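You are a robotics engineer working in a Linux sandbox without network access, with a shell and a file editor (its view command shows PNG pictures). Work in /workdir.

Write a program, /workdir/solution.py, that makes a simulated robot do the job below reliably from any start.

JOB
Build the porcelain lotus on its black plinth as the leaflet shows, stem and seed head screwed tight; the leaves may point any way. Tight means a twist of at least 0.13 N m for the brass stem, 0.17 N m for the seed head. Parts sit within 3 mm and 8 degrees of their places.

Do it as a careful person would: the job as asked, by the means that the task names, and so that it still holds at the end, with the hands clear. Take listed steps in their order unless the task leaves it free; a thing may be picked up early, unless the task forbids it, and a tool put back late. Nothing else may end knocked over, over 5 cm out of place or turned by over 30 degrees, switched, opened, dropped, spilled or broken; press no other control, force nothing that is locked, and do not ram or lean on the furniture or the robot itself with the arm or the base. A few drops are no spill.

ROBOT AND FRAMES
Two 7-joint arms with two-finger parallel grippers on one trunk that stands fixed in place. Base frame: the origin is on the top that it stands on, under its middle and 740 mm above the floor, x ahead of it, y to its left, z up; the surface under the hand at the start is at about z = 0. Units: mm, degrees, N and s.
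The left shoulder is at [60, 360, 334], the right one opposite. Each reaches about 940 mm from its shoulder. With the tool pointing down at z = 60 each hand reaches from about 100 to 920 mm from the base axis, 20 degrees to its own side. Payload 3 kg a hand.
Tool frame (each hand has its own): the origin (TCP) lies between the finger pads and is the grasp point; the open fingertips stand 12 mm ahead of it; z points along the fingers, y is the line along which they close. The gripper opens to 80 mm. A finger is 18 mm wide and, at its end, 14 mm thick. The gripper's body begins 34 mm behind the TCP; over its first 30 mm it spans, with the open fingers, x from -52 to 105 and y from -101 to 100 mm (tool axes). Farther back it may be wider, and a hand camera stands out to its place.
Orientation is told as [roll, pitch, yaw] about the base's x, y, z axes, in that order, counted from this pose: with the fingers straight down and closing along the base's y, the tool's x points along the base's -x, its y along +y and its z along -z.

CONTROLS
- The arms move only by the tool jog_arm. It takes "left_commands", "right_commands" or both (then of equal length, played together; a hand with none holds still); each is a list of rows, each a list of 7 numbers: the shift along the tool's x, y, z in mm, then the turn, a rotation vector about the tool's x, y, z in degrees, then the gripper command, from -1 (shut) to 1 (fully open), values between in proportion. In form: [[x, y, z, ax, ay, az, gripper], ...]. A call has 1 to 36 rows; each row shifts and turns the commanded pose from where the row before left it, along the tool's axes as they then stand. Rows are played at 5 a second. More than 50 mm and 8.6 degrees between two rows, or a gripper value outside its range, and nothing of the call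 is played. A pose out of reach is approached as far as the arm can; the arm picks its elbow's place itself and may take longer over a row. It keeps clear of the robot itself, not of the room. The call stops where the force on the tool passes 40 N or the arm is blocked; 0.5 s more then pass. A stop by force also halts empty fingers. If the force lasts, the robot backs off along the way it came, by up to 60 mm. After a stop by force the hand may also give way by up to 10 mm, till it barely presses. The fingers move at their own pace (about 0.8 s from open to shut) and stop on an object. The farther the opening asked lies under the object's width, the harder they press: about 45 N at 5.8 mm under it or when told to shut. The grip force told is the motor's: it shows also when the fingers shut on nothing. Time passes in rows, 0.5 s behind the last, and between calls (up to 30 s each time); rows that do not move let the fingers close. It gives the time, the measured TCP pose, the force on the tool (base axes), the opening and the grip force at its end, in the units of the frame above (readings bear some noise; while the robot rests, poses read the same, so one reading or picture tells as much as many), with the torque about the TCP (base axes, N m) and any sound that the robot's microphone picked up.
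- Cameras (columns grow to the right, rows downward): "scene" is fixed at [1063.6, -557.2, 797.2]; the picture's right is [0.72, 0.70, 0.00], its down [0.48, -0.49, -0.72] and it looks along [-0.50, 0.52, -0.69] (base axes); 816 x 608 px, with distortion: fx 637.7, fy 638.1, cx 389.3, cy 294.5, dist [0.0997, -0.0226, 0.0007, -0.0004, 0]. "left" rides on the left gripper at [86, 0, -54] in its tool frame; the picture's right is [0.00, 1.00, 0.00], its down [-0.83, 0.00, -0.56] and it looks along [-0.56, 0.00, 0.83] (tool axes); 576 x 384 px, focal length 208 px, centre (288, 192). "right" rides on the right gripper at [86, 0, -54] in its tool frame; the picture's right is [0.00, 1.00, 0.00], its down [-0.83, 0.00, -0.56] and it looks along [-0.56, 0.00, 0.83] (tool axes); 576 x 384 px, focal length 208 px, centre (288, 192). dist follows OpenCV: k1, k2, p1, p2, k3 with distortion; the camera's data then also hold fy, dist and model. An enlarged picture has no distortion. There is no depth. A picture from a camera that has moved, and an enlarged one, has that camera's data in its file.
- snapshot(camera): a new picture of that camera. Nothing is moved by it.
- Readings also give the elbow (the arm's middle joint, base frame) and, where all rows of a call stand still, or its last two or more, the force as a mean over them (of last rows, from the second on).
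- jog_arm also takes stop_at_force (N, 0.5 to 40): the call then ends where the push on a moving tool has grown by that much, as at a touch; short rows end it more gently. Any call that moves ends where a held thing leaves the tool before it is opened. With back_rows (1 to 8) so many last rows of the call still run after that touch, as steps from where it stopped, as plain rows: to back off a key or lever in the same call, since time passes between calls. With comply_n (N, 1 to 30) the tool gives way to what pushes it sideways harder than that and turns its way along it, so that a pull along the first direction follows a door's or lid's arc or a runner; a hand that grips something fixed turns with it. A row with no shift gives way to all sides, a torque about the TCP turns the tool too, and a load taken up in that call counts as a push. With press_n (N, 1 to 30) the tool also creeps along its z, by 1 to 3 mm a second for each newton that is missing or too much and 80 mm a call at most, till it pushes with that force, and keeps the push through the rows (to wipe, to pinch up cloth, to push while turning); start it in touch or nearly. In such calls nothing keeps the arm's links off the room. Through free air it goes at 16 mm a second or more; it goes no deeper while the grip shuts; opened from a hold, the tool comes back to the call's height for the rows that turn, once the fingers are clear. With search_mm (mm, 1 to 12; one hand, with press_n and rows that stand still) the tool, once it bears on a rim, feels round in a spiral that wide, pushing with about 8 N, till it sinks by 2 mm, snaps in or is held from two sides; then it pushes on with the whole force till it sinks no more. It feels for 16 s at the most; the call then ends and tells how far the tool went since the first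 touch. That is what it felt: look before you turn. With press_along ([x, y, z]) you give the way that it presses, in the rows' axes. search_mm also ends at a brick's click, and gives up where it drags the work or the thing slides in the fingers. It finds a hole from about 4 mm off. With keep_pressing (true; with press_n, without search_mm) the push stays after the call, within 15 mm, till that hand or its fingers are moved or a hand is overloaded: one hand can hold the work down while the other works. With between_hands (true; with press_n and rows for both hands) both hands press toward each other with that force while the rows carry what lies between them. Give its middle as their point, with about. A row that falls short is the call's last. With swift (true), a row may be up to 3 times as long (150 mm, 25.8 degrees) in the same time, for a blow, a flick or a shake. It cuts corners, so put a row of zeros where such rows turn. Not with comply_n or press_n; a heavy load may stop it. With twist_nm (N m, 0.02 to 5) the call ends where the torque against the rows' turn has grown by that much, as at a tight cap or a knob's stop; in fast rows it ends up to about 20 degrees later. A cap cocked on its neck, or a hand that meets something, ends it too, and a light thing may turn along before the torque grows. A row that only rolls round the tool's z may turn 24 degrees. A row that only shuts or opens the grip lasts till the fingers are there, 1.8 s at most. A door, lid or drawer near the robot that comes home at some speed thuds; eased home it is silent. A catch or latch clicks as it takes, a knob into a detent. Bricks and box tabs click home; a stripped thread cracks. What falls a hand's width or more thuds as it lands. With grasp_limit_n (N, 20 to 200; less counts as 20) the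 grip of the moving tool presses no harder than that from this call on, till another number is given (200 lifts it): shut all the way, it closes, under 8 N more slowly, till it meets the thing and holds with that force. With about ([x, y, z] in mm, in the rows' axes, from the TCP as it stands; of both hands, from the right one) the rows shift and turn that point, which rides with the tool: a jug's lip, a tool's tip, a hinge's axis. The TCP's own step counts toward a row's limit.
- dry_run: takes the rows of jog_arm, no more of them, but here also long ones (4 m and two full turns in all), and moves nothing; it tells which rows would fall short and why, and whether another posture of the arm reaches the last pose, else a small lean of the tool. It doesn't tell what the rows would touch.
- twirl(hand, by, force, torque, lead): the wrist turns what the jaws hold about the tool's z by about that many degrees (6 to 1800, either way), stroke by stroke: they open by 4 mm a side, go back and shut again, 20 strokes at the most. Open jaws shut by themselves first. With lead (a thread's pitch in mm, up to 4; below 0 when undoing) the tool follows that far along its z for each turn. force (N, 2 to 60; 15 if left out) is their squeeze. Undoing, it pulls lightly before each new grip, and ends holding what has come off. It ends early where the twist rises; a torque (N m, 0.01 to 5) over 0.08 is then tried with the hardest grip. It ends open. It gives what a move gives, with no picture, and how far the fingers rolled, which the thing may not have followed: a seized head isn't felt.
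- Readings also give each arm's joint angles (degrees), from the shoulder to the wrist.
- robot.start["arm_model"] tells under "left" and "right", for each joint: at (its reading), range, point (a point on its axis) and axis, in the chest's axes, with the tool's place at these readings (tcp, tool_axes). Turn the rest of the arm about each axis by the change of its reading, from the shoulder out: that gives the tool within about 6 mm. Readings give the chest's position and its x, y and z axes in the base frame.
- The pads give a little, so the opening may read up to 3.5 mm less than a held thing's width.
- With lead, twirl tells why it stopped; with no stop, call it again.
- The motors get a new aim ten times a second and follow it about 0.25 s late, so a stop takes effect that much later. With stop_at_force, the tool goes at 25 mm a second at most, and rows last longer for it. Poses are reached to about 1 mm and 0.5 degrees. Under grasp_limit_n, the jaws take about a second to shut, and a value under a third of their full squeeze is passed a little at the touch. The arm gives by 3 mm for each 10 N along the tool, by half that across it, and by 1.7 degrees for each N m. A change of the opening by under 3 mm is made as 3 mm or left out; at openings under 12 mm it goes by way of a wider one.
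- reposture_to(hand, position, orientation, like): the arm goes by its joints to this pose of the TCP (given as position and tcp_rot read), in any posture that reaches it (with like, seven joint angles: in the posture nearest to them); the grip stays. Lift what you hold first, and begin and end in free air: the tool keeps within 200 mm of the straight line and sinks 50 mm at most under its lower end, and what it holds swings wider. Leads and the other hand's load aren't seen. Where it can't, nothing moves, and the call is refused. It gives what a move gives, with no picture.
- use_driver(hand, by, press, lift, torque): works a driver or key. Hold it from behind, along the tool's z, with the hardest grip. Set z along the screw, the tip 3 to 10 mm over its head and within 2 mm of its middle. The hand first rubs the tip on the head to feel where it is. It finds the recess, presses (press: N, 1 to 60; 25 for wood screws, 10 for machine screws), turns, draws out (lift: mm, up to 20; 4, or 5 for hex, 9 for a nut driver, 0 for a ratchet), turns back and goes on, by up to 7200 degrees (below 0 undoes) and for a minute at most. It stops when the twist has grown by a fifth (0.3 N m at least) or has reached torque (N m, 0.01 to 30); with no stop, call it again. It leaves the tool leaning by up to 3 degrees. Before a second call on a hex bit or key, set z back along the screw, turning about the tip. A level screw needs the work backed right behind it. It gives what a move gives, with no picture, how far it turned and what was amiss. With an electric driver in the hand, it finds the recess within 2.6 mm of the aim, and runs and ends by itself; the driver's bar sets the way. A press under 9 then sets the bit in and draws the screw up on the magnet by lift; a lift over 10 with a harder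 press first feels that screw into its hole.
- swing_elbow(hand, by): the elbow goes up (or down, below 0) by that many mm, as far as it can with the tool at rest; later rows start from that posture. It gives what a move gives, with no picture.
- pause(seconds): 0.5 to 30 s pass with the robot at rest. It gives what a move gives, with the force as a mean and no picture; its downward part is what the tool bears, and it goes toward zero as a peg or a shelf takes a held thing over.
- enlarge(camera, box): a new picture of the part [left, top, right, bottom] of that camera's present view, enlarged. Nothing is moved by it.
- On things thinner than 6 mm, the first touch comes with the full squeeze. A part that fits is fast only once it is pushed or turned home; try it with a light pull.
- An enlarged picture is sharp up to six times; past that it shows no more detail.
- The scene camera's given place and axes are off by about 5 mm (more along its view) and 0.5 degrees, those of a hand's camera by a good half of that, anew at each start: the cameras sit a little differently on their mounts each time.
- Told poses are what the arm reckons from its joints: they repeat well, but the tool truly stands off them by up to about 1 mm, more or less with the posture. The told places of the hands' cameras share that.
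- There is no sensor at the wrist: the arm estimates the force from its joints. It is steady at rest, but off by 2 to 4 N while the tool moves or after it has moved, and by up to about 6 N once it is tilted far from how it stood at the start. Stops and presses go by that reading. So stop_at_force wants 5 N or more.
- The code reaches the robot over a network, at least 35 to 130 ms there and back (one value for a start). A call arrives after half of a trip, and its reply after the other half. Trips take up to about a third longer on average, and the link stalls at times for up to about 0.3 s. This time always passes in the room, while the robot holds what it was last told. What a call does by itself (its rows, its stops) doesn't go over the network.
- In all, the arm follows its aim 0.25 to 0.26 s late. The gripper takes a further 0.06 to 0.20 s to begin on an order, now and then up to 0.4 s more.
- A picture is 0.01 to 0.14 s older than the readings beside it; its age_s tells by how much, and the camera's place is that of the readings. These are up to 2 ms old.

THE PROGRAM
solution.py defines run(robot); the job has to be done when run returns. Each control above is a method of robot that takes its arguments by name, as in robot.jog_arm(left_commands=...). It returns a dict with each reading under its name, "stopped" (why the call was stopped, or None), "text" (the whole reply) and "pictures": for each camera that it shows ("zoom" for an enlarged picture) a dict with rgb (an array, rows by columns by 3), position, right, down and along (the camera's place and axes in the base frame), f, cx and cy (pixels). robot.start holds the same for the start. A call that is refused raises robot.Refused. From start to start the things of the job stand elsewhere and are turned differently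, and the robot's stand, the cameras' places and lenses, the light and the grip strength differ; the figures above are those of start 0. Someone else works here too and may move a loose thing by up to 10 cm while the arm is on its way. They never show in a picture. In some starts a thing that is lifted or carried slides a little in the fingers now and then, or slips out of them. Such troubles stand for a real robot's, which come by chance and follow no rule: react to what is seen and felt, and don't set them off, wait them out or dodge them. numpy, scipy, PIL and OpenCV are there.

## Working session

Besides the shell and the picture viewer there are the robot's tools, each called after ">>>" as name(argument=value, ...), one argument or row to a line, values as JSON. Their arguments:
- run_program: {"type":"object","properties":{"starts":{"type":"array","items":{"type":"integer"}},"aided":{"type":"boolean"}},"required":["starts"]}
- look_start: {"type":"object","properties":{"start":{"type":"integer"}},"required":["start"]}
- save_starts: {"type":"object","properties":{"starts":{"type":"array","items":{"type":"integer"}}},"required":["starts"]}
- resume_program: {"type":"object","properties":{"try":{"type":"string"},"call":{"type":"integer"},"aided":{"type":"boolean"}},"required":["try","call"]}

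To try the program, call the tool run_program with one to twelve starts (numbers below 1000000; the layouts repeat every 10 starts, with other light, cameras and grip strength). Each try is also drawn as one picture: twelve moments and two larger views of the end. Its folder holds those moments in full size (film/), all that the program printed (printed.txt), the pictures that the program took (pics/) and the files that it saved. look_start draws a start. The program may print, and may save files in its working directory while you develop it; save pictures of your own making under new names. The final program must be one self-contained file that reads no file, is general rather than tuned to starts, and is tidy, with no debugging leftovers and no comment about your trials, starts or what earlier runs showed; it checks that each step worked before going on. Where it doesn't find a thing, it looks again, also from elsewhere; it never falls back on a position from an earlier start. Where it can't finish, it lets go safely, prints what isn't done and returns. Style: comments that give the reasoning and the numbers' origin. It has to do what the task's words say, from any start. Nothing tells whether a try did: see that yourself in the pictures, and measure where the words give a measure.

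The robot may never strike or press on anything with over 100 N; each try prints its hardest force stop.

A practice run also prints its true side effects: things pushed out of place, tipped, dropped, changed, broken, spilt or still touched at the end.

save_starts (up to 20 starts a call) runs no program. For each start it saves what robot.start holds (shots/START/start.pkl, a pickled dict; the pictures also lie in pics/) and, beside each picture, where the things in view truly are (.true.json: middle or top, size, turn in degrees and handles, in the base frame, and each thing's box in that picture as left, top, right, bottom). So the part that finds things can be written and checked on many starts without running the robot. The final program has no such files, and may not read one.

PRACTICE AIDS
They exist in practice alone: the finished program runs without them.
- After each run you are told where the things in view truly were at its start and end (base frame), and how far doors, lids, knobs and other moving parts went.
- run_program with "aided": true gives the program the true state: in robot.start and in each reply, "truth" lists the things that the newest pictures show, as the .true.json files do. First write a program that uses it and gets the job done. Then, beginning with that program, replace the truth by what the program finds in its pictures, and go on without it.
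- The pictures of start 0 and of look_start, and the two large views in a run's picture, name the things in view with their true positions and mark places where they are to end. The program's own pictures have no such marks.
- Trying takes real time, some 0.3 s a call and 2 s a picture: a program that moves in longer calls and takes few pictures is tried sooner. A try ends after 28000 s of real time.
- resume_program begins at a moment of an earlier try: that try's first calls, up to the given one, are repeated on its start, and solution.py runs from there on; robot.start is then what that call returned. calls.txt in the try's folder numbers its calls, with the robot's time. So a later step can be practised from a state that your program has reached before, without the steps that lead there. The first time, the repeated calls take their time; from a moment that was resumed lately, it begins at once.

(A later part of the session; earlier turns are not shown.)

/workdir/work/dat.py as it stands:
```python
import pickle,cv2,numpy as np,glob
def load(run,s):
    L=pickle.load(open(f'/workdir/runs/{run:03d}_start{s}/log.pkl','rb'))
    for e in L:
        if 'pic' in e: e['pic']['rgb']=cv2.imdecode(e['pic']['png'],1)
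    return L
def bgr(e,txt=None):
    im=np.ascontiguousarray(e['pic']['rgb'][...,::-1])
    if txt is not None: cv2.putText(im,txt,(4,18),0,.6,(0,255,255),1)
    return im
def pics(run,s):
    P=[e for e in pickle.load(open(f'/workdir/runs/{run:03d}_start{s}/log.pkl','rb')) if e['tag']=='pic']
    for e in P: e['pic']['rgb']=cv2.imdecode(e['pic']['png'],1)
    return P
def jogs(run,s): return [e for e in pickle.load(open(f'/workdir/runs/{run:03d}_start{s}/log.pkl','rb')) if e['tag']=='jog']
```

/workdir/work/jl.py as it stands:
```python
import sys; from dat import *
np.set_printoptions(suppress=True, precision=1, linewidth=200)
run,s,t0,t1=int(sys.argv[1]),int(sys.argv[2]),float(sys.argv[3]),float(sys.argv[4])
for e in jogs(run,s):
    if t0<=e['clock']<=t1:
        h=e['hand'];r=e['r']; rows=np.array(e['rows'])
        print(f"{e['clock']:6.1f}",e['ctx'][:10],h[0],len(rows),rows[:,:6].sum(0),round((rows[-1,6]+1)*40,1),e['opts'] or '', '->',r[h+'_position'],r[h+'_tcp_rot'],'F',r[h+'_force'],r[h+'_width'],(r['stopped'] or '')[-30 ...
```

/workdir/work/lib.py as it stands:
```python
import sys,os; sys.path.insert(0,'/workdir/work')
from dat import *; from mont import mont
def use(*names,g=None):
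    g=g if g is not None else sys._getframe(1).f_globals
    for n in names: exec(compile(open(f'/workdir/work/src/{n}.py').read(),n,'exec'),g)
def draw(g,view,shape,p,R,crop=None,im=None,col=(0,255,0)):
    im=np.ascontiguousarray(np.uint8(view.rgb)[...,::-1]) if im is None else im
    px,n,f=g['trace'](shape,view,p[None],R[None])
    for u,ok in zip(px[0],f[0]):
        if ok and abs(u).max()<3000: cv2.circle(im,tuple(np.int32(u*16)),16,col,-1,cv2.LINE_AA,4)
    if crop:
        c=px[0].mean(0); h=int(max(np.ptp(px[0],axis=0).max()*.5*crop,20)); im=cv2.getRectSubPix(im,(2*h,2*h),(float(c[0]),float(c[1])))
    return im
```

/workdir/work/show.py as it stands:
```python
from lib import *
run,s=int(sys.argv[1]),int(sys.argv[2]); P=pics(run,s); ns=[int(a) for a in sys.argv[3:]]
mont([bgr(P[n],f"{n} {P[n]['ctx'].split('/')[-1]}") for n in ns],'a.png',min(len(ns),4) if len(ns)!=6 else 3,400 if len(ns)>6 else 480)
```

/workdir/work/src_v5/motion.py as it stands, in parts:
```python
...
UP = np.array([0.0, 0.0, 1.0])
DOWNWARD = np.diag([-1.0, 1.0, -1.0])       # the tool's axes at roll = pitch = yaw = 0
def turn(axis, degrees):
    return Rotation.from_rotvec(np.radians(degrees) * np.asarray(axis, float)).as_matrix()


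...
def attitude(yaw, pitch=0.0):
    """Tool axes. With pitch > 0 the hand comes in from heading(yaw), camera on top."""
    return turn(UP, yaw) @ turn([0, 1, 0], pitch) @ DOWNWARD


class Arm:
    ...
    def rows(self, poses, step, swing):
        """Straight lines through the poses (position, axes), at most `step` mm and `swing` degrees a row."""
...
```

>>> run_program(
  starts=[2000,2008],
  aided=true,
)

```text
start 2000: the program ran to its end; ended at 650 s after 582 calls; force stops 0; side effects: none; picture: runs/023_start2000/film.png
truly, at the start (base frame, mm): lotus plinth middle [470.0, -10.0, 21.0], turned 90.0 degrees; stem bead middle [699.0, -288.0, 9.0], turned -77.0 degrees; large lotus leaf middle [611.0, -337.0, 17.0], turned -93.0 degrees; stem bead middle [488.0, -414.0, 19.0], turned -119.0 degrees; small lotus leaf middle [516.0, -329.0, 17.0], turned -87.0 degrees; stem bead middle [495.0, -228.0, 19.0], turned 89.0 degrees; sepal ring middle [395.0, -415.0, 16.0], turned -170.0 degrees; widest petal ring middle [371.0, 353.0, 32.0], turned -42.0 degrees; wide petal ring middle [620.0, 231.0, 30.0], turned 99.0 degrees; narrow petal ring middle [590.0, 387.0, 26.0], turned 85.0 degrees; smallest petal ring middle [500.0, 213.0, 22.0], turned 89.0 degrees; brass stem middle [400.0, -236.0, 101.0], turned 179.0 degrees; seed head middle [405.0, 214.0, 23.0], turned 179.0 degrees; stem board middle [498.0, -308.0, 10.0], turned 89.0 degrees; petal board middle [521.0, 288.0, 5.0], turned 89.0 degrees; lotus leaflet middle [179.0, 12.0, 133.0], turned 88.0 degrees
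truly, at the end (base frame, mm): lotus plinth middle [470.0, -10.0, 21.0], turned 90.0 degrees; stem bead middle [699.0, -288.0, 9.0], turned -77.0 degrees; large lotus leaf middle [632.0, -414.0, 17.0], turned 124.0 degrees; stem bead middle [503.0, -442.0, 9.0], turned -85.0 degrees; small lotus leaf middle [291.0, -396.0, 7.0], turned -92.0 degrees; stem bead middle [495.0, -228.0, 19.0], turned 89.0 degrees; sepal ring middle [395.0, -415.0, 16.0], turned -170.0 degrees; widest petal ring middle [455.0, 181.0, 32.0], turned 18.0 degrees; wide petal ring middle [620.0, 231.0, 30.0], turned 99.0 degrees; narrow petal ring middle [590.0, 387.0, 26.0], turned 85.0 degrees; smallest petal ring middle [351.0, 334.0, 18.0], turned 2.0 degrees; brass stem middle [470.0, -10.0, 126.0], turned 157.0 degrees; seed head middle [568.0, 156.0, 13.0], turned -67.0 degrees; petal board middle [521.0, 288.0, 5.0], turned 89.0 degrees; stem board middle [498.0, -308.0, 10.0], turned 89.0 degrees
Stopped: row 1 steps farther than a row can; nothing moved
Not done: bead, large leaf, bead, small leaf, bead, sepal ring, widest ring, wide ring, narrow ring, smallest ring, seed head

start 2008: the program ran to its end; ended at 989 s after 996 calls; force stops 0; side effects: none; picture: runs/023_start2008/film.png
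truly, at the start (base frame, mm): lotus plinth middle [470.0, -10.0, 21.0], turned 90.0 degrees; stem bead middle [672.0, -370.0, 9.0], turned -10.0 degrees; large lotus leaf middle [609.0, -326.0, 17.0], turned -92.0 degrees; stem bead middle [555.0, -220.0, 19.0], turned 90.0 degrees; small lotus leaf middle [513.0, -320.0, 17.0], turned -86.0 degrees; sepal ring middle [405.0, -342.0, 16.0], turned 90.0 degrees; widest petal ring middle [424.0, 381.0, 32.0], turned 98.0 degrees; wide petal ring middle [610.0, 236.0, 30.0], turned 102.0 degrees; narrow petal ring middle [659.0, 382.0, 26.0], turned -119.0 degrees; smallest petal ring middle [560.0, 367.0, 22.0], turned -171.0 degrees; brass stem middle [395.0, -230.0, 101.0], turned 180.0 degrees; seed head middle [215.0, 303.0, 13.0], turned -70.0 degrees; petal board middle [508.0, 288.0, 5.0], turned 92.0 degrees; stem board middle [495.0, -300.0, 10.0], turned 90.0 degrees
truly, at the end (base frame, mm): lotus plinth middle [468.0, 4.0, 21.0], turned 84.0 degrees; stem bead middle [672.0, -370.0, 9.0], turned -10.0 degrees; large lotus leaf middle [414.0, -464.0, 8.0], turned 27.0 degrees; stem bead middle [555.0, -220.0, 19.0], turned 90.0 degrees; small lotus leaf middle [513.0, -320.0, 17.0], turned -86.0 degrees; stem bead middle [443.0, -145.0, 9.0], turned -42.0 degrees; sepal ring middle [405.0, -342.0, 16.0], turned 90.0 degrees; widest petal ring middle [450.0, 351.0, 32.0], turned 132.0 degrees; wide petal ring middle [642.0, 152.0, 24.0], turned 75.0 degrees; narrow petal ring middle [659.0, 382.0, 26.0], turned -119.0 degrees; smallest petal ring middle [560.0, 367.0, 22.0], turned -171.0 degrees; brass stem middle [468.0, 4.0, 125.0], turned 140.0 degrees; seed head middle [454.0, 484.0, 12.0],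 turned 179.0 degrees; petal board middle [508.0, 288.0, 5.0], turned 92.0 degrees; stem board middle [495.0, -300.0, 10.0], turned 90.0 degrees
```

```bash
cd /workdir; for s in 2000 2008; do echo == $s; grep "CYCLE\|placing" runs/023_start$s/log.txt | sed 's/something is in the way to the/INWAY/g; s/TRUE//; s/\.0\b//g' | cut -c1-200; done; tail -8 runs/023_start2000/log.txt | cut -c1-200
```

```text
== 2000
[  63.4] CYCLE seed head 0  [405, 214, 23] yaw 179 tilt 0 est tilt 0 | OK pitch -0 dtilt 0 err [-0.1 -0.4  0.3]
[ 100.1] CYCLE bead 0  [488, -414, 19] yaw -119 tilt 0 est tilt 0 | OK pitch 40 dtilt 1 err [0.6 0.6 0.9]
[ 132.2] CYCLE widest ring 0  [371, 353, 32] yaw -42 tilt 0 est tilt 0 | OK pitch -2 dtilt 2 err [-0.1  0.  -0.2]
[ 165.6] CYCLE large leaf 0  [611, -337, 17] yaw -93 tilt 0 est tilt 0 | OK pitch 40 dtilt 1 err [ 0.2 -0.1  1.5]
[ 198.2] CYCLE smallest ring 0  [500, 213, 22] yaw 89 tilt 0 est tilt 0 | OK pitch -1 dtilt 1 err [ 0.2  0.4 -0.4]
[ 228.6] CYCLE seed head 0  [458, 419, 13] yaw 40 tilt 0 est tilt 0 | OK pitch -1 dtilt 1 err [ 0.3 -0.   0. ]
[ 268.9] CYCLE bead 0  [548, -453, 9] yaw 178 tilt 90 est tilt 90 | OK pitch 90 dtilt -0 err [0.9 1.4 0.4]
[ 310.4] CYCLE widest ring 0  [349, 413, 28] yaw 2 tilt 21 est tilt 20 | OK pitch 12 dtilt -3 err [ 0.1 -0.   0.2]
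[ 361.6] CYCLE large leaf 1  [306, -346, 12] yaw 46 tilt 18 est tilt 20 | INWAY  | OK pitch 40 dtilt 1 err [ 0.9  0.  -0.8]
[ 395.6] CYCLE smallest ring 0  [468, 156, 17] yaw 109 tilt 26 est tilt 26 | OK pitch 22 dtilt 2 err [ 0.6  3.5 -1.4]
[ 428.1] CYCLE seed head 0  [648, 138, 13] yaw -157 tilt 0 est tilt 0 | OK pitch 0 dtilt 1 err [-0.3 -0.1  0.2]
[ 487.2] CYCLE bead 1  [638, -160, 9] yaw -170 tilt 90 est tilt 90 | the  is no longer where it was | OK pitch 90 dtilt 0 err [-0.3  1.5  0.9]
[ 524.2] CYCLE widest ring 0  [428, 436, 25] yaw -36 tilt 11 est tilt 11 | OK pitch -1 dtilt 0 err [ 0.2 -0.6  0.1]
[ 628.5] CYCLE large leaf 0  [632, -414, 17] yaw 124 tilt 0 est tilt 0 | OK pitch 40 dtilt 1 err [-143.   159.4  228.9]
== 2008
[  74.6] CYCLE seed head 0  [215, 303, 13] yaw -70 tilt 0 est tilt 0 | OK pitch 38 dtilt 1 err [-0.4 -0.2  0.7]
[ 108.7] CYCLE bead 0  [424, -434, 9] yaw 176 tilt 90 est tilt 90 | OK pitch 90 dtilt 0 err [-0.1  0.7  1.3]
[ 142.2] CYCLE small leaf 0  [513, -320, 17] yaw -86 tilt 0 est tilt 0 | OK pitch 26 dtilt 1 err [ 98.4   3.7 228.6]
[ 180.6] CYCLE wide ring 0  [610, 236, 30] yaw 102 tilt 0 est tilt 0 | OK pitch -1 dtilt 1 err [ 0.2 -0.1  0.2]
[ 214.4] CYCLE widest ring 0  [424, 381, 32] yaw 98 tilt 0 est tilt 0 | OK pitch -1 dtilt 1 err [-0.2  0.4  0.4]
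[ 855.5] CYCLE seed head FAILED  [457, 479, 13] yaw -131 tilt 90 est tilt 90 | OK pitch -50 dtilt 0 err [-0.2  0.2 -0.6] | the  does not go on | the  is no longer where it was | the  is no longer wher
[ 878.4] CYCLE wide ring 0  [509, 168, 30] yaw 147 tilt 0 est tilt 0 | OK pitch -1 dtilt 0 err [ 0.6  0.3 -0.5]
[ 929.8] CYCLE widest ring 0  [361, 193, 32] yaw -67 tilt 0 est tilt 0 | OK pitch -1 dtilt 0 err [-0.3  0.2 -0.7]
[ 975] CYCLE bead 0  [632, -222, 19] yaw 42 tilt 90 est tilt 90 | OK pitch 91 dtilt 1 err [ 0.2 -0.6  0.2]
[ 628.5] CYCLE large leaf 0 TRUE [632.0, -414.0, 17.0] yaw 124.0 tilt 0 est tilt 0 | OK pitch 40 dtilt 1 err [-143.   159.4  228.9]
[ 638.3] == 14 smallest ring
[ 641.4]   #156 fit_plinth 0.73 plinth [467.97  -7.46   0.  ] ax [ 0.   0.  57.3] yaw -0.2 TRUE [470.0, -10.0, 21.0] yaw 90.0 tilt 0
[ 641.4]   #156 fit_plinth 0.73 plinth [467.97  -7.49   0.  ] ax [ 0.   0.  57.3] yaw -0.2 TRUE [470.0, -10.0, 21.0] yaw 90.0 tilt 0
[ 641.4]   #156 fit_plinth 0.73 plinth [467.97  -7.49   0.  ] ax [ 0.   0.  57.3] yaw -0.2 TRUE [470.0, -10.0, 21.0] yaw 90.0 tilt 0
[ 646.9]   #158 recognise smallest ring at [342.   334.57  20.  ] 0.72 smallest ring [355.98 334.04   8.06] ax [-27.9   -1.18  50.03] yaw 0.9 TRUE [351.0, 334.0, 18.0] yaw 2.0 tilt 31
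[ 646.9]   grasp left [341.13 333.41  34.7 ] 26 [-13.68  18.52  -0.  ] out [0. 0. 0.]
[ 650.4] END
```

```bash
cd /workdir/work; python3 jl.py 23 2000 646 651 | cut -c1-200; awk '/== 5 seed/,/CYCLE seed head FAILED/' ../runs/023_start2008/log.txt | grep -v fit_plinth | cut -c1-190 | head -24;  awk '/== 5 seed/,/CYCLE seed head FAILED/' ../runs/023_start2008/log.txt | grep -v "fit_plinth\|jog thread" | cut -c1-190 | tail -28
```

```text
 646.9 find l 4 [  0.5 140.7   0.   -0.    0.2   0.1] 80.0  -> [383.5, 405.3, 257.0] [-0.1, 31.9, 0.1] F [-0.5, -2.1, 0.3] 79.5 
 650.4 clear_hand l 6 [ -95.4  -74.9 -196.3   -0.    -9.8    0.1] 80.0  -> [560.8, 330.1, 386.6] [0.0, 22.2, 0.2] F [-0.6, -1.3, 0.7] 79.5 
[ 227.1] == 5 seed head
[ 237.0]   #52 recognise seed head at [458.  474.4  20. ] 0.49 seed head [447.02 487.77  13.4 ] ax [ 43.66 -37.11   0.  ] yaw 4.7 TRUE [457.0, 479.0, 13.0] yaw -131.0 tilt 90
[ 237.0]   grasp left [463.79 473.52  16.4 ] -40 [ 0. 40. -0.] out [0. 0. 0.]
[ 241.8]   #53 line_up 0.62 seed head [446.56 488.65  13.4 ] ax [ 43.55 -37.24   0.  ] yaw 4.6 TRUE [457.0, 479.0, 13.0] yaw -131.0 tilt 90
[ 252.2]     picked seed head [15.24 -0.09 16.49] ax [-43.83   0.23 -36.91] yaw 44.5 w 25.5 29.8
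[ 252.2]   #54 look_in_hand 0.48 seed head [447.95 488.66 251.42] ax [ 43.62 -37.16  -0.26] yaw 4.6 TRUE [458.0, 480.0, 252.0] yaw -131.0 tilt 90
[ 252.2]     held seed head [13.76 -0.09 15.9 ] ax [-43.96   0.24 -36.77] yaw 44.6 w 25.5
[ 256.6]   #55 post [471.78  -9.39   0.  ] plinth [470.1   -7.88   0.  ]
[ 256.6]   #56 look_in_hand 0.47 seed head [512.32 -21.46 228.29] ax [ 42.27 -13.29  36.35] yaw 63.4 TRUE [521.0, -24.0, 237.0] yaw -176.0 tilt 50
[ 256.6]     held seed head [13.63 -0.09 16.01] ax [-44.26   0.24 -36.41] yaw 80.6 w 25.5
[ 262.2]   #57 look_in_hand 0.53 seed head [473.   -10.22 222.97] ax [-0.15  0.06 57.31] yaw 85.2 TRUE [471.0, -10.0, 235.0] yaw 176.0 tilt 1
[ 262.2]     held seed head [13.26 -0.09 16.41] ax [-44.08   0.25 -36.63] yaw 102.6 w 25.5
[ 265.5]    jog thread left stopped in row 1 (left hand): the force on the tool changed  [] [] [467.4, -8.3, 233.7] [-2.1, 3.9, 0.8] 25.5
[ 269.8]    jog thread left stopped in row 1 (left hand): the force on the tool changed  [] [] [466.9, -8.1, 233.7] [-2.2, 3.1, 2.6] 25.5
[ 273.9]    jog thread left stopped in row 1 (left hand): the force on the tool changed  [] [] [468.0, -9.1, 236.9] [-3.2, 3.5, 0.2] 25.5
[ 277.3]    jog thread left stopped in row 1 (left hand): the force on the tool changed  [] [] [469.1, -6.9, 237.3] [-2.0, 3.3, 3.5] 25.5
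[ 280.0]    jog thread left stopped in row 1 (left hand): the force on the tool changed  [] [] [466.9, -7.8, 233.5] [-2.7, 2.4, 2.9] 25.5
[ 284.2]    jog thread left stopped in row 1 (left hand): the force on the tool changed  [] [] [469.5, -9.1, 233.2] [-6.2, 5.9, 2.7] 25.8
[ 288.4]    jog thread left stopped in row 1 (left hand): the force on the tool changed  [] [] [467.9, -6.6, 236.7] [-2.8, 3.9, 2.0] 25.8
[ 291.1]    jog thread left stopped in row 1 (left hand): the force on the tool changed  [] [] [467.7, -9.5, 236.8] [-1.1, 3.1, 2.5] 25.8
[ 293.8]    jog thread left stopped in row 1 (left hand): the force on the tool changed  [] [] [469.1, -7.7, 232.8] [-4.9, 1.1, 2.9] 25.8
[ 298.1]    jog thread left stopped in row 1 (left hand): the force on the tool changed  [] [] [466.4, -6.9, 236.4] [-0.9, 4.5, 2.2] 25.8
[ 301.4]    jog thread left stopped in row 1 (left hand): the force on the tool changed  [] [] [468.2, -10.7, 236.6] [-1.3, 3.4, 2.3] 25.8
[ 306.0]    jog thread left stopped in row 1 (left hand): the force on the tool changed  [] [] [468.2, -6.3, 232.8] [-3.3, 2.0, 3.0] 25.8
[ 541.7] SETBACK in line_up the seed head is no longer where it was
[ 553.4]   #80 recognise seed head at [458.   479.82  20.  ] 0.44 seed head [444.96 491.67   7.2 ] ax [ 42.17 -34.01  18.65] yaw -20.9 TRUE [454.0, 483.0, 12.0] yaw 179.0 tilt 71
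[ 553.4]   grasp left [461.15 478.61  17.36] -39 [-0. 40.  0.] out [0. 0. 0.]
[ 558.2]   #81 line_up 0.31 seed head [449.49 469.08   7.2 ] ax [21.07 49.91 18.65] yaw 85.1 TRUE [454.0, 483.0, 12.0] yaw 179.0 tilt 71
[ 558.2] SETBACK in line_up the seed head is no longer where it was
[ 570.6]   #86 recognise seed head at [458.   479.91  20.  ] 0.51 seed head [445.44 492.23   7.2 ] ax [ 40.74 -35.7   18.65] yaw 7.7 TRUE [454.0, 483.0, 12.0] yaw 179.0 tilt 71
[ 570.6]   grasp left [461.08 478.52  17.36] -41 [-0. 40. -0.] out [0. 0. 0.]
[ 576.4]   #87 line_up 0.44 seed head [444.41 492.77   7.2 ] ax [ 40.55 -35.92  18.65] yaw 7.4 TRUE [454.0, 483.0, 12.0] yaw 179.0 tilt 71
[ 586.5]     picked seed head [ 9.52  0.13 20.96] ax [-29.42  -0.32 -49.16] yaw 49.9 w 25.5 30.3
[ 586.5]   #88 look_in_hand 0.48 seed head [446.18 492.16 244.1 ] ax [ 40.58 -36.05  18.34] yaw 55.2 TRUE [455.0, 484.0, 250.0] yaw 178.0 tilt 71
[ 586.5]     held seed head [ 6.97  0.12 20.72] ax [-29.84  -0.32 -48.92] yaw 98.0 w 25.5
[ 590.7]   #89 post [472.6   -1.83   0.  ] plinth [470.28  -0.06   0.  ]
[ 590.7]   #90 look_in_hand 0.54 seed head [518.15  -2.76 224.26] ax [29.33 -1.61 49.21] yaw 111.9 TRUE [523.0, -3.0, 236.0] yaw -166.0 tilt 31
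[ 590.7]     held seed head [ 7.19  0.12 20.46] ax [-29.39  -0.32 -49.2 ] yaw 116.1 w 25.5
[ 593.3]   #91 look_in_hand 0.49 seed head [471.45  -1.59 222.73] ax [ 3.16 -0.3  57.23] yaw 152.6 TRUE [470.0, -2.0, 236.0] yaw -167.0 tilt 0
[ 593.3]     held seed head [ 8.18  0.12 19.97] ax [-32.14  -0.32 -47.45] yaw 156.0 w 25.5
[ 672.7]   #92 post [471.68   2.41   0.  ] plinth [472.6   -1.83   0.  ]
[ 672.7]   #93 look_in_hand 0.56 seed head [517.76  -5.61 227.84] ax [30.57 -2.66 48.41] yaw -178.1 TRUE [525.0, -6.0, 237.0] yaw -167.0 tilt 34
[ 672.7]     held seed head [10.14  0.11 16.73] ax [-30.79  -0.31 -48.35] yaw -171.9 w 25.5
[ 675.4]   #94 look_in_hand 0.54 seed head [472.98   3.07 222.16] ax [ 2.74 -0.6  57.25] yaw -138.6 TRUE [474.0, 3.0, 234.0] yaw -169.0 tilt 2
[ 675.4]     held seed head [ 9.92  0.11 17.28] ax [-32.93  -0.32 -46.92] yaw -133.9 w 25.5
[ 756.4]   #95 post [469.98   4.16   0.  ] plinth [471.68   2.41   0.  ]
[ 756.4]   #96 look_in_hand 0.55 seed head [518.48  -1.74 226.08] ax [32.21 -3.23 47.32] yaw -98.5 TRUE [527.0, -3.0, 235.0] yaw -167.0 tilt 37
[ 756.4]     held seed head [10.48  0.11 16.48] ax [-32.28  -0.31 -47.38] yaw -91.6 w 25.5
[ 759.3]   #97 look_in_hand 0.47 seed head [471.62   3.85 222.55] ax [ 0.82 -0.39 57.33] yaw -84.0 TRUE [472.0, 4.0, 235.0] yaw -170.0 tilt 3
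[ 759.3]     held seed head [10.13  0.11 16.82] ax [-32.83  -0.31 -47.01] yaw -77.6 w 25.5
[ 841.1] SETBACK in thread the seed head does not go on
[ 855.5] CYCLE seed head FAILED TRUE [457.0, 479.0, 13.0] yaw -131.0 tilt 90 est tilt 90 | OK pitch -50 dtilt 0 err [-0.2  0.2 -0.6] | the  does not go on | the  is no longer where it was | 
```

```bash
cd /workdir/work; tail -12 ../runs/023_start2000/calls.txt | cut -c1-400; python3 - <<'E'
from lib import *
use('motion')
class A(Arm):
    def __init__(s): s.side=1; s.p=np.array([383.5,405.3,257.]); s.R=attitude(0.1,31.9)
a=A(); R=turn(UP,26)@turn([-13.68,18.52,0],1)@DOWNWARD; p=np.array([341.13,333.41,34.7])-60*R[:,2]; p[2]=255
for r in a.rows([(p,R)],45,8): print(np.linalg.norm(r[:3]),np.linalg.norm(r[3:]))
E
python3 show.py 23 2008 79 80 81 87 54 57 91 94
```

```text
570 647.3 s enlarge
571 647.9 s dry_run
572 648.0 s dry_run
573 648.0 s dry_run
574 648.1 s dry_run
575 648.2 s dry_run
576 648.2 s dry_run
577 648.3 s dry_run
578 648.4 s dry_run
579 648.4 s dry_run
580 648.5 s dry_run
581 650.4 s jog_arm
12.011271481469667 6.998836133465882
12.0112714814697 7.000805291537201
12.011271481469715 7.002370270600155
12.011271481469697 7.003528535063405
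12.011271481469665 7.004278207959175
```

View /workdir/work/a.png

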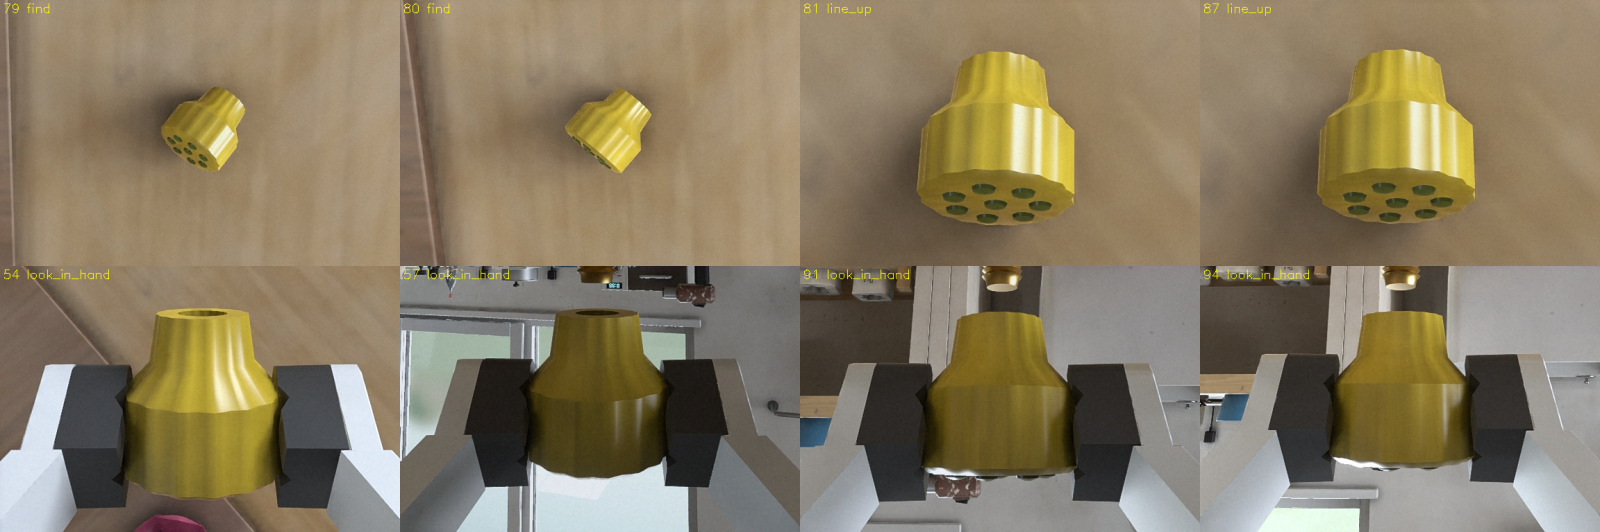

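```bash
cd /workdir/work; grep -n "did not get" ../runs/021_start100*/log.txt | cut -c1-150 | head; t=$(grep -m1 "did not get through: None" ../runs/021_start1000/log.txt | sed 's/^\[ *\([0-9.]*\).*/\1/'); python3 jl.py 21 1000 $(python3 -c "print($t-14,$t+8)") | cut -c1-170; awk '/== 8 large/,/CYCLE/' ../runs/023_start2000/log.txt | grep -v fit_pl | cut -c1-180;  awk '/== 11 bead/,/CYCLE/' ../runs/023_start2000/log.txt | grep -v fit_pl | cut -c1-180 | head -7
```

```text
../runs/021_start1000/log.txt:314:[ 873.5] SETBACK in line_up the right hand did not get through: stopped in row 1 (right hand): the force on the tool
../runs/021_start1000/log.txt:325:[ 905.0] SETBACK in line_up the right hand did not get through: stopped in row 1 (right hand): the force on the tool
../runs/021_start1000/log.txt:336:[ 936.5] SETBACK in line_up the right hand did not get through: stopped in row 1 (right hand): the force on the tool
../runs/021_start1000/log.txt:347:[ 967.8] SETBACK in line_up the right hand did not get through: stopped in row 1 (right hand): the force on the tool
../runs/021_start1000/log.txt:382:[1088.0] SETBACK in line_up the left hand did not get through: stopped in row 1 (left hand): the force on the tool p
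../runs/021_start1000/log.txt:489:[1377.9] SETBACK in turn_ring the left hand did not get through: stopped in row 1 (left hand): the force on the tool
../runs/021_start1000/log.txt:504:[1406.5] SETBACK in turn_ring the left hand did not get through: None
../runs/021_start1000/log.txt:517:[1433.1] SETBACK in turn_ring the left hand did not get through: None
../runs/021_start1000/log.txt:530:[1458.9] SETBACK in turn_ring the left hand did not get through: None
../runs/021_start1000/log.txt:543:[1484.1] SETBACK in turn_ring the left hand did not get through: None
1395.3 find l 4 [ -0.1 -48.7 126.8  -0.2  -1.9  -0.1] 80.0  -> [514.1, 281.6, 267.7] [0.4, 20.2, 0.1] F [1.4, 1.7, 1.0] 79.6 
1397.2 find l 4 [  -0.1 -140.5   -1.3    0.3   -0.2    0.1] 80.0  -> [514.4, 140.8, 269.1] [0.2, 19.9, -0.1] F [1.3, 1.7, 0.5] 79.6 
1400.0 true_up l 4 [  11.6 -148.3  -12.9    0.    14.1   -0.1] 80.0  -> [509.2, -6.9, 286.4] [0.1, 33.8, -0.2] F [1.4, 2.1, 0.0] 79.6 
1404.0 turn_ring l 11 [-20.1  52.9  29.7  21.9 -33.7 -71.8] 30.7  -> [485.7, 45.5, 254.7] [0.1, 0.0, 76.0] F [0.5, 2.1, 0.4] 30.4 
1405.0 turn_ring l 3 [-1.4  0.9 67.7  0.1 -0.   0.1] 30.7  -> [484.5, 47.9, 218.4] [-0.1, 0.4, 76.0] F [0.9, 1.4, -0.5] 30.4 
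1405.8 turn_ring l 1 [ 0.4 -0.7 31.4 -0.1 -0.4  0.1] 30.7  -> [484.1, 48.6, 213.7] [-0.1, 0.3, 76.0] F [1.4, 1.6, 0.0] 30.4 
1406.5 turn_ring l 1 [ 1.1 -1.2 26.7 -0.1 -0.3  0.1] 30.7  -> [484.1, 49.9, 206.6] [0.3, 0.7, 75.5] F [1.0, 0.9, 0.3] 30.4 
1407.5 let_go l 1 [0. 0. 0. 0. 0. 0.] 38.4  -> [483.8, 49.8, 206.4] [0.3, 0.7, 75.5] F [0.9, 1.3, -0.1] 38.4 
1408.4 let_go l 2 [ -0.  -0. -40.  -0.   0.   0.] 38.4  -> [484.6, 50.5, 246.1] [0.2, 0.7, 75.5] F [0.5, 1.3, -0.9] 38.4 
1409.4 let_go l 2 [ 0.1  0.  -8.9 -0.   0.  -0. ] 38.4  -> [484.7, 50.7, 254.8] [0.3, 0.7, 75.6] F [-0.4, 1.2, 0.2] 38.4 
1412.7 clear_hand l 10 [-197.3  148.7 -162.5  -14.5   21.1   73.8] 80.0  -> [560.3, 328.7, 385.8] [-0.2, 22.0, 0.0] F [1.4, 1.5, 0.2] 79.6 
[ 319.6] == 8 large leaf
[ 326.6]   #73 recognise large leaf at [ 316.   -330.69   20.  ] 0.70 large leaf [ 275.29 -380.88    4.38] ax [-15.93  11.83  53.75] yaw 45.5 TRUE [306.0, -346.0, 12.0] yaw 46.0 ti
[ 326.6]   grasp right [ 270.43 -377.27   20.8 ] 38 [-21.48  35.49   0.  ] out [0. 0. 0.]
[ 331.2]   #74 line_up 0.56 large leaf [ 276.35 -379.91    4.38] ax [-16.01  11.71  53.75] yaw 45.9 TRUE [306.0, -346.0, 12.0] yaw 46.0 tilt 18
[ 334.6]    jog pick_up right stopped in row 1 (right hand): the force on the tool changed [] [] [271.9, -373.2, 24.6] [-1.1, -0.1, -1.3] 32.0
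[ 335.8] SETBACK in pick_up something is in the way to the large leaf
[ 348.3]   #79 recognise large leaf at [ 316.   -330.75   20.  ] 0.71 large leaf [ 275.4  -380.65    4.97] ax [-15.15  11.58  54.03] yaw 45.5 TRUE [306.0, -346.0, 12.0] yaw 46.0 ti
[ 348.3]   grasp right [ 270.77 -377.11   21.48] 10 [-16.01  27.28  -0.  ] out [0. 0. 0.]
[ 352.4]   #80 line_up 0.64 large leaf [ 275.73 -379.91    4.97] ax [-15.2   11.51  54.03] yaw 45.8 TRUE [306.0, -346.0, 12.0] yaw 46.0 tilt 18
[ 361.6]     picked large leaf [-10.19   0.01  12.92] ax [ 36.98  -0.02 -43.76] yaw 29.8 w 17.0 41.8
[ 361.6]   #81 look_in_hand 0.67 leaf's hub [ 275.35 -379.86  238.55] ax [-14.57  11.83  54.13] yaw 45.7 TRUE [305.0, -345.0, 246.0] yaw 46.0 tilt 18
[ 361.6]     held large leaf [-11.66   0.01  13.59] ax [ 36.49  -0.03 -44.16] yaw 29.9 w 17.0
[ 361.6] CYCLE large leaf 1 TRUE [306.0, -346.0, 12.0] yaw 46.0 tilt 18 est tilt 20 | something is in the way to the  | OK pitch 40 dtilt 1 err [ 0.9  0.  -0.8]
[ 439.4] == 11 bead
[ 447.3]   #102 recognise bead at [ 634.   -160.45   20.  ] 0.49 bead [ 643.78 -157.75   19.  ] ax [-56.58  -9.01  -0.  ] yaw -170.8 TRUE [638.0, -160.0, 9.0] yaw -170.0 tilt 90
[ 447.3]   grasp right [ 634.9  -159.17   22.  ] 9 [ 0.  0. -0.] out [0. 0. 0.]
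[ 451.0]   #103 line_up 0.28 bead [ 634.51 -151.08    9.  ] ax [  7.61 -56.79  -0.  ] yaw -82.3 TRUE [638.0, -160.0, 9.0] yaw -170.0 tilt 90
[ 451.0] SETBACK in line_up the bead is no longer where it was
[ 462.9]   #110 recognise bead at [ 634.   -162.22   20.  ] 0.48 bead [ 644.12 -156.68   13.85] ax [-56.33 -10.48  -0.  ] yaw -169.4 TRUE [638.0, -160.0, 9.0] yaw -170.0 tilt 90
[ 462.9]   grasp right [ 635.28 -158.33   16.85] 191 [0. 0. 0.] out [0. 0. 0.]
```

```bash
cd /workdir/work; wc -l src/*.py; cat build.sh; cat ed.py; cat src/motion.py
```

```text
   97 src/data1.py
   96 src/dev.py
  170 src/hand.py
  545 src/job.py
  105 src/motion.py
  424 src/parts.py
  162 src/vision.py
   18 src/x_dry.py
   54 src/x_sab.py
   88 src/x_shuf.py
   42 src/x_torque.py
 1801 total
#!/bin/sh
cd /workdir/work/src
if [ "$1" = final ]; then cat motion.py vision.py parts.py hand.py job.py > ../../solution.py
else cat motion.py vision.py parts.py hand.py job.py dev.py $1 > ../../solution.py; fi
python3 -m py_compile ../../solution.py && wc -l ../../solution.py
def sub(path, a, b, n=1):
    path='/workdir/work/src/'+path+'.py' if '.' not in path else path
    s=open(path).read()
    assert s.count(a)>=1, (path, a[:60])
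    assert n==0 or s.count(a)==1, ('ambiguous', path, a[:60])
    open(path,'w').write(s.replace(a,b))
def cut(path, start, end, new):
    path='/workdir/work/src/'+path+'.py'
    s=open(path).read(); a=s.index(start); b=s.index(end,a) if end else len(s)
    open(path,'w').write(s[:a]+new+s[b:])
import time
from dataclasses import dataclass
from itertools import product

import numpy as np
import cv2
from scipy.spatial.transform import Rotation

UP = np.array([0.0, 0.0, 1.0])
DOWNWARD = np.diag([-1.0, 1.0, -1.0])       # the tool's axes at roll = pitch = yaw = 0


def turn(axis, degrees):
    return Rotation.from_rotvec(np.radians(degrees) * np.asarray(axis, float)).as_matrix()


def heading(degrees):
    """The level unit vector at this angle from the base's x."""
    return np.array([np.cos(np.radians(degrees)), np.sin(np.radians(degrees)), 0.0])


def wrap(angle, period=360.0):
    return (angle + period / 2) % period - period / 2


def righting(a, b):
    """The least rotation that turns direction a into direction b."""
    axis = np.cross(a, b)
    return turn(axis / (np.linalg.norm(axis) + 1e-12), np.degrees(np.arctan2(np.linalg.norm(axis), a @ b)))


def attitude(yaw, pitch=0.0):
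    """Tool axes. With pitch > 0 the hand comes in from heading(yaw), camera on top."""
    return turn(UP, yaw) @ turn([0, 1, 0], pitch) @ DOWNWARD


class Arm:
    def __init__(self, robot, name):
        self.robot, self.name = robot, name
        self.side = 1 if name == 'left' else -1
        self.opening = 80.0
        self.read(robot.start)

    def read(self, reply):
        self.reply = reply
        self.p = np.array(reply[self.name + '_position'], float)
        self.R = Rotation.from_euler('xyz', reply[self.name + '_tcp_rot'], degrees=True).as_matrix() @ DOWNWARD
        self.width = reply[self.name + '_width']

    def commands(self, rows):
        return {self.name + '_commands': [[float(v) for v in (*row, self.opening / 40 - 1)] for row in rows]}

    def play(self, rows, **options):
        """Plays rows of shift and turn; tells whether all of them ran."""
        for i in range(0, len(rows), 36):
            self.read(self.robot.jog_arm(**self.commands(rows[i:i + 36]), **options))
            if self.reply['stopped']:
                return False
        return True

    def split(self, R):
        """Yaw and lean of the tool. The yaw is counted within the last joint's range, whose
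        middle lies about 75 degrees toward the other arm."""
        x, y, z, w = Rotation.from_matrix(R @ DOWNWARD).as_quat()
        middle = -75 * self.side
        yaw = middle + wrap(2 * np.degrees(np.arctan2(z, w)) - middle)
        return yaw, Rotation.from_matrix(turn(UP, -yaw) @ R @ DOWNWARD).as_rotvec(degrees=True)

    def rows(self, poses, step, swing):
        """Straight lines through the poses (position, axes), at most `step` mm and `swing` degrees a row."""
        rows, p, R = [], self.p, self.R
        for goal_p, goal_R in poses:
            start, (yaw0, lean0), (yaw1, lean1) = p, self.split(R), self.split(goal_R)
            angle = np.hypot(yaw1 - yaw0, np.linalg.norm(lean1 - lean0))
            count = int(max(np.linalg.norm(goal_p - start) / step, angle / swing)) + 1
            for f in np.arange(1, count + 1) / count:
                next_p = start + f * (goal_p - start)
                next_R = turn(UP, yaw0 + f * (yaw1 - yaw0)) @ turn(lean0 + f * (lean1 - lean0), 1) @ DOWNWARD
                rows.append([*(R.T @ (next_p - p)), *Rotation.from_matrix(R.T @ next_R).as_rotvec(degrees=True)])
                p, R = next_p, next_R
        return rows

    def go(self, *poses, step=45.0, **options):
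        return self.play(self.rows(poses, step, 8), **options)

    def reaches(self, *poses):
        return 'every row is in reach' in self.robot.dry_run(**self.commands(self.rows(poses, 120, 24)))['text']

    def settle(self, p, R):
        """A long move ends about 1 mm off; short ones take most of that away."""
        for _ in range(3):
            if not self.go((p, R)):
                return False
            if np.linalg.norm(self.p - p) < 0.45:
                break
        return True

    def grip(self, opening, **options):
        self.opening = float(np.clip(opening, 0, 80))
        self.play([[0] * 6], **options)

    def roll(self, degrees, advance=0.0):
        """Turns about the tool's z (clockwise from above) while advancing along it."""
        count = int(abs(degrees) / 23.5) + 1
        return self.play([[0, 0, advance / count, 0, 0, degrees / count]] * count)
```

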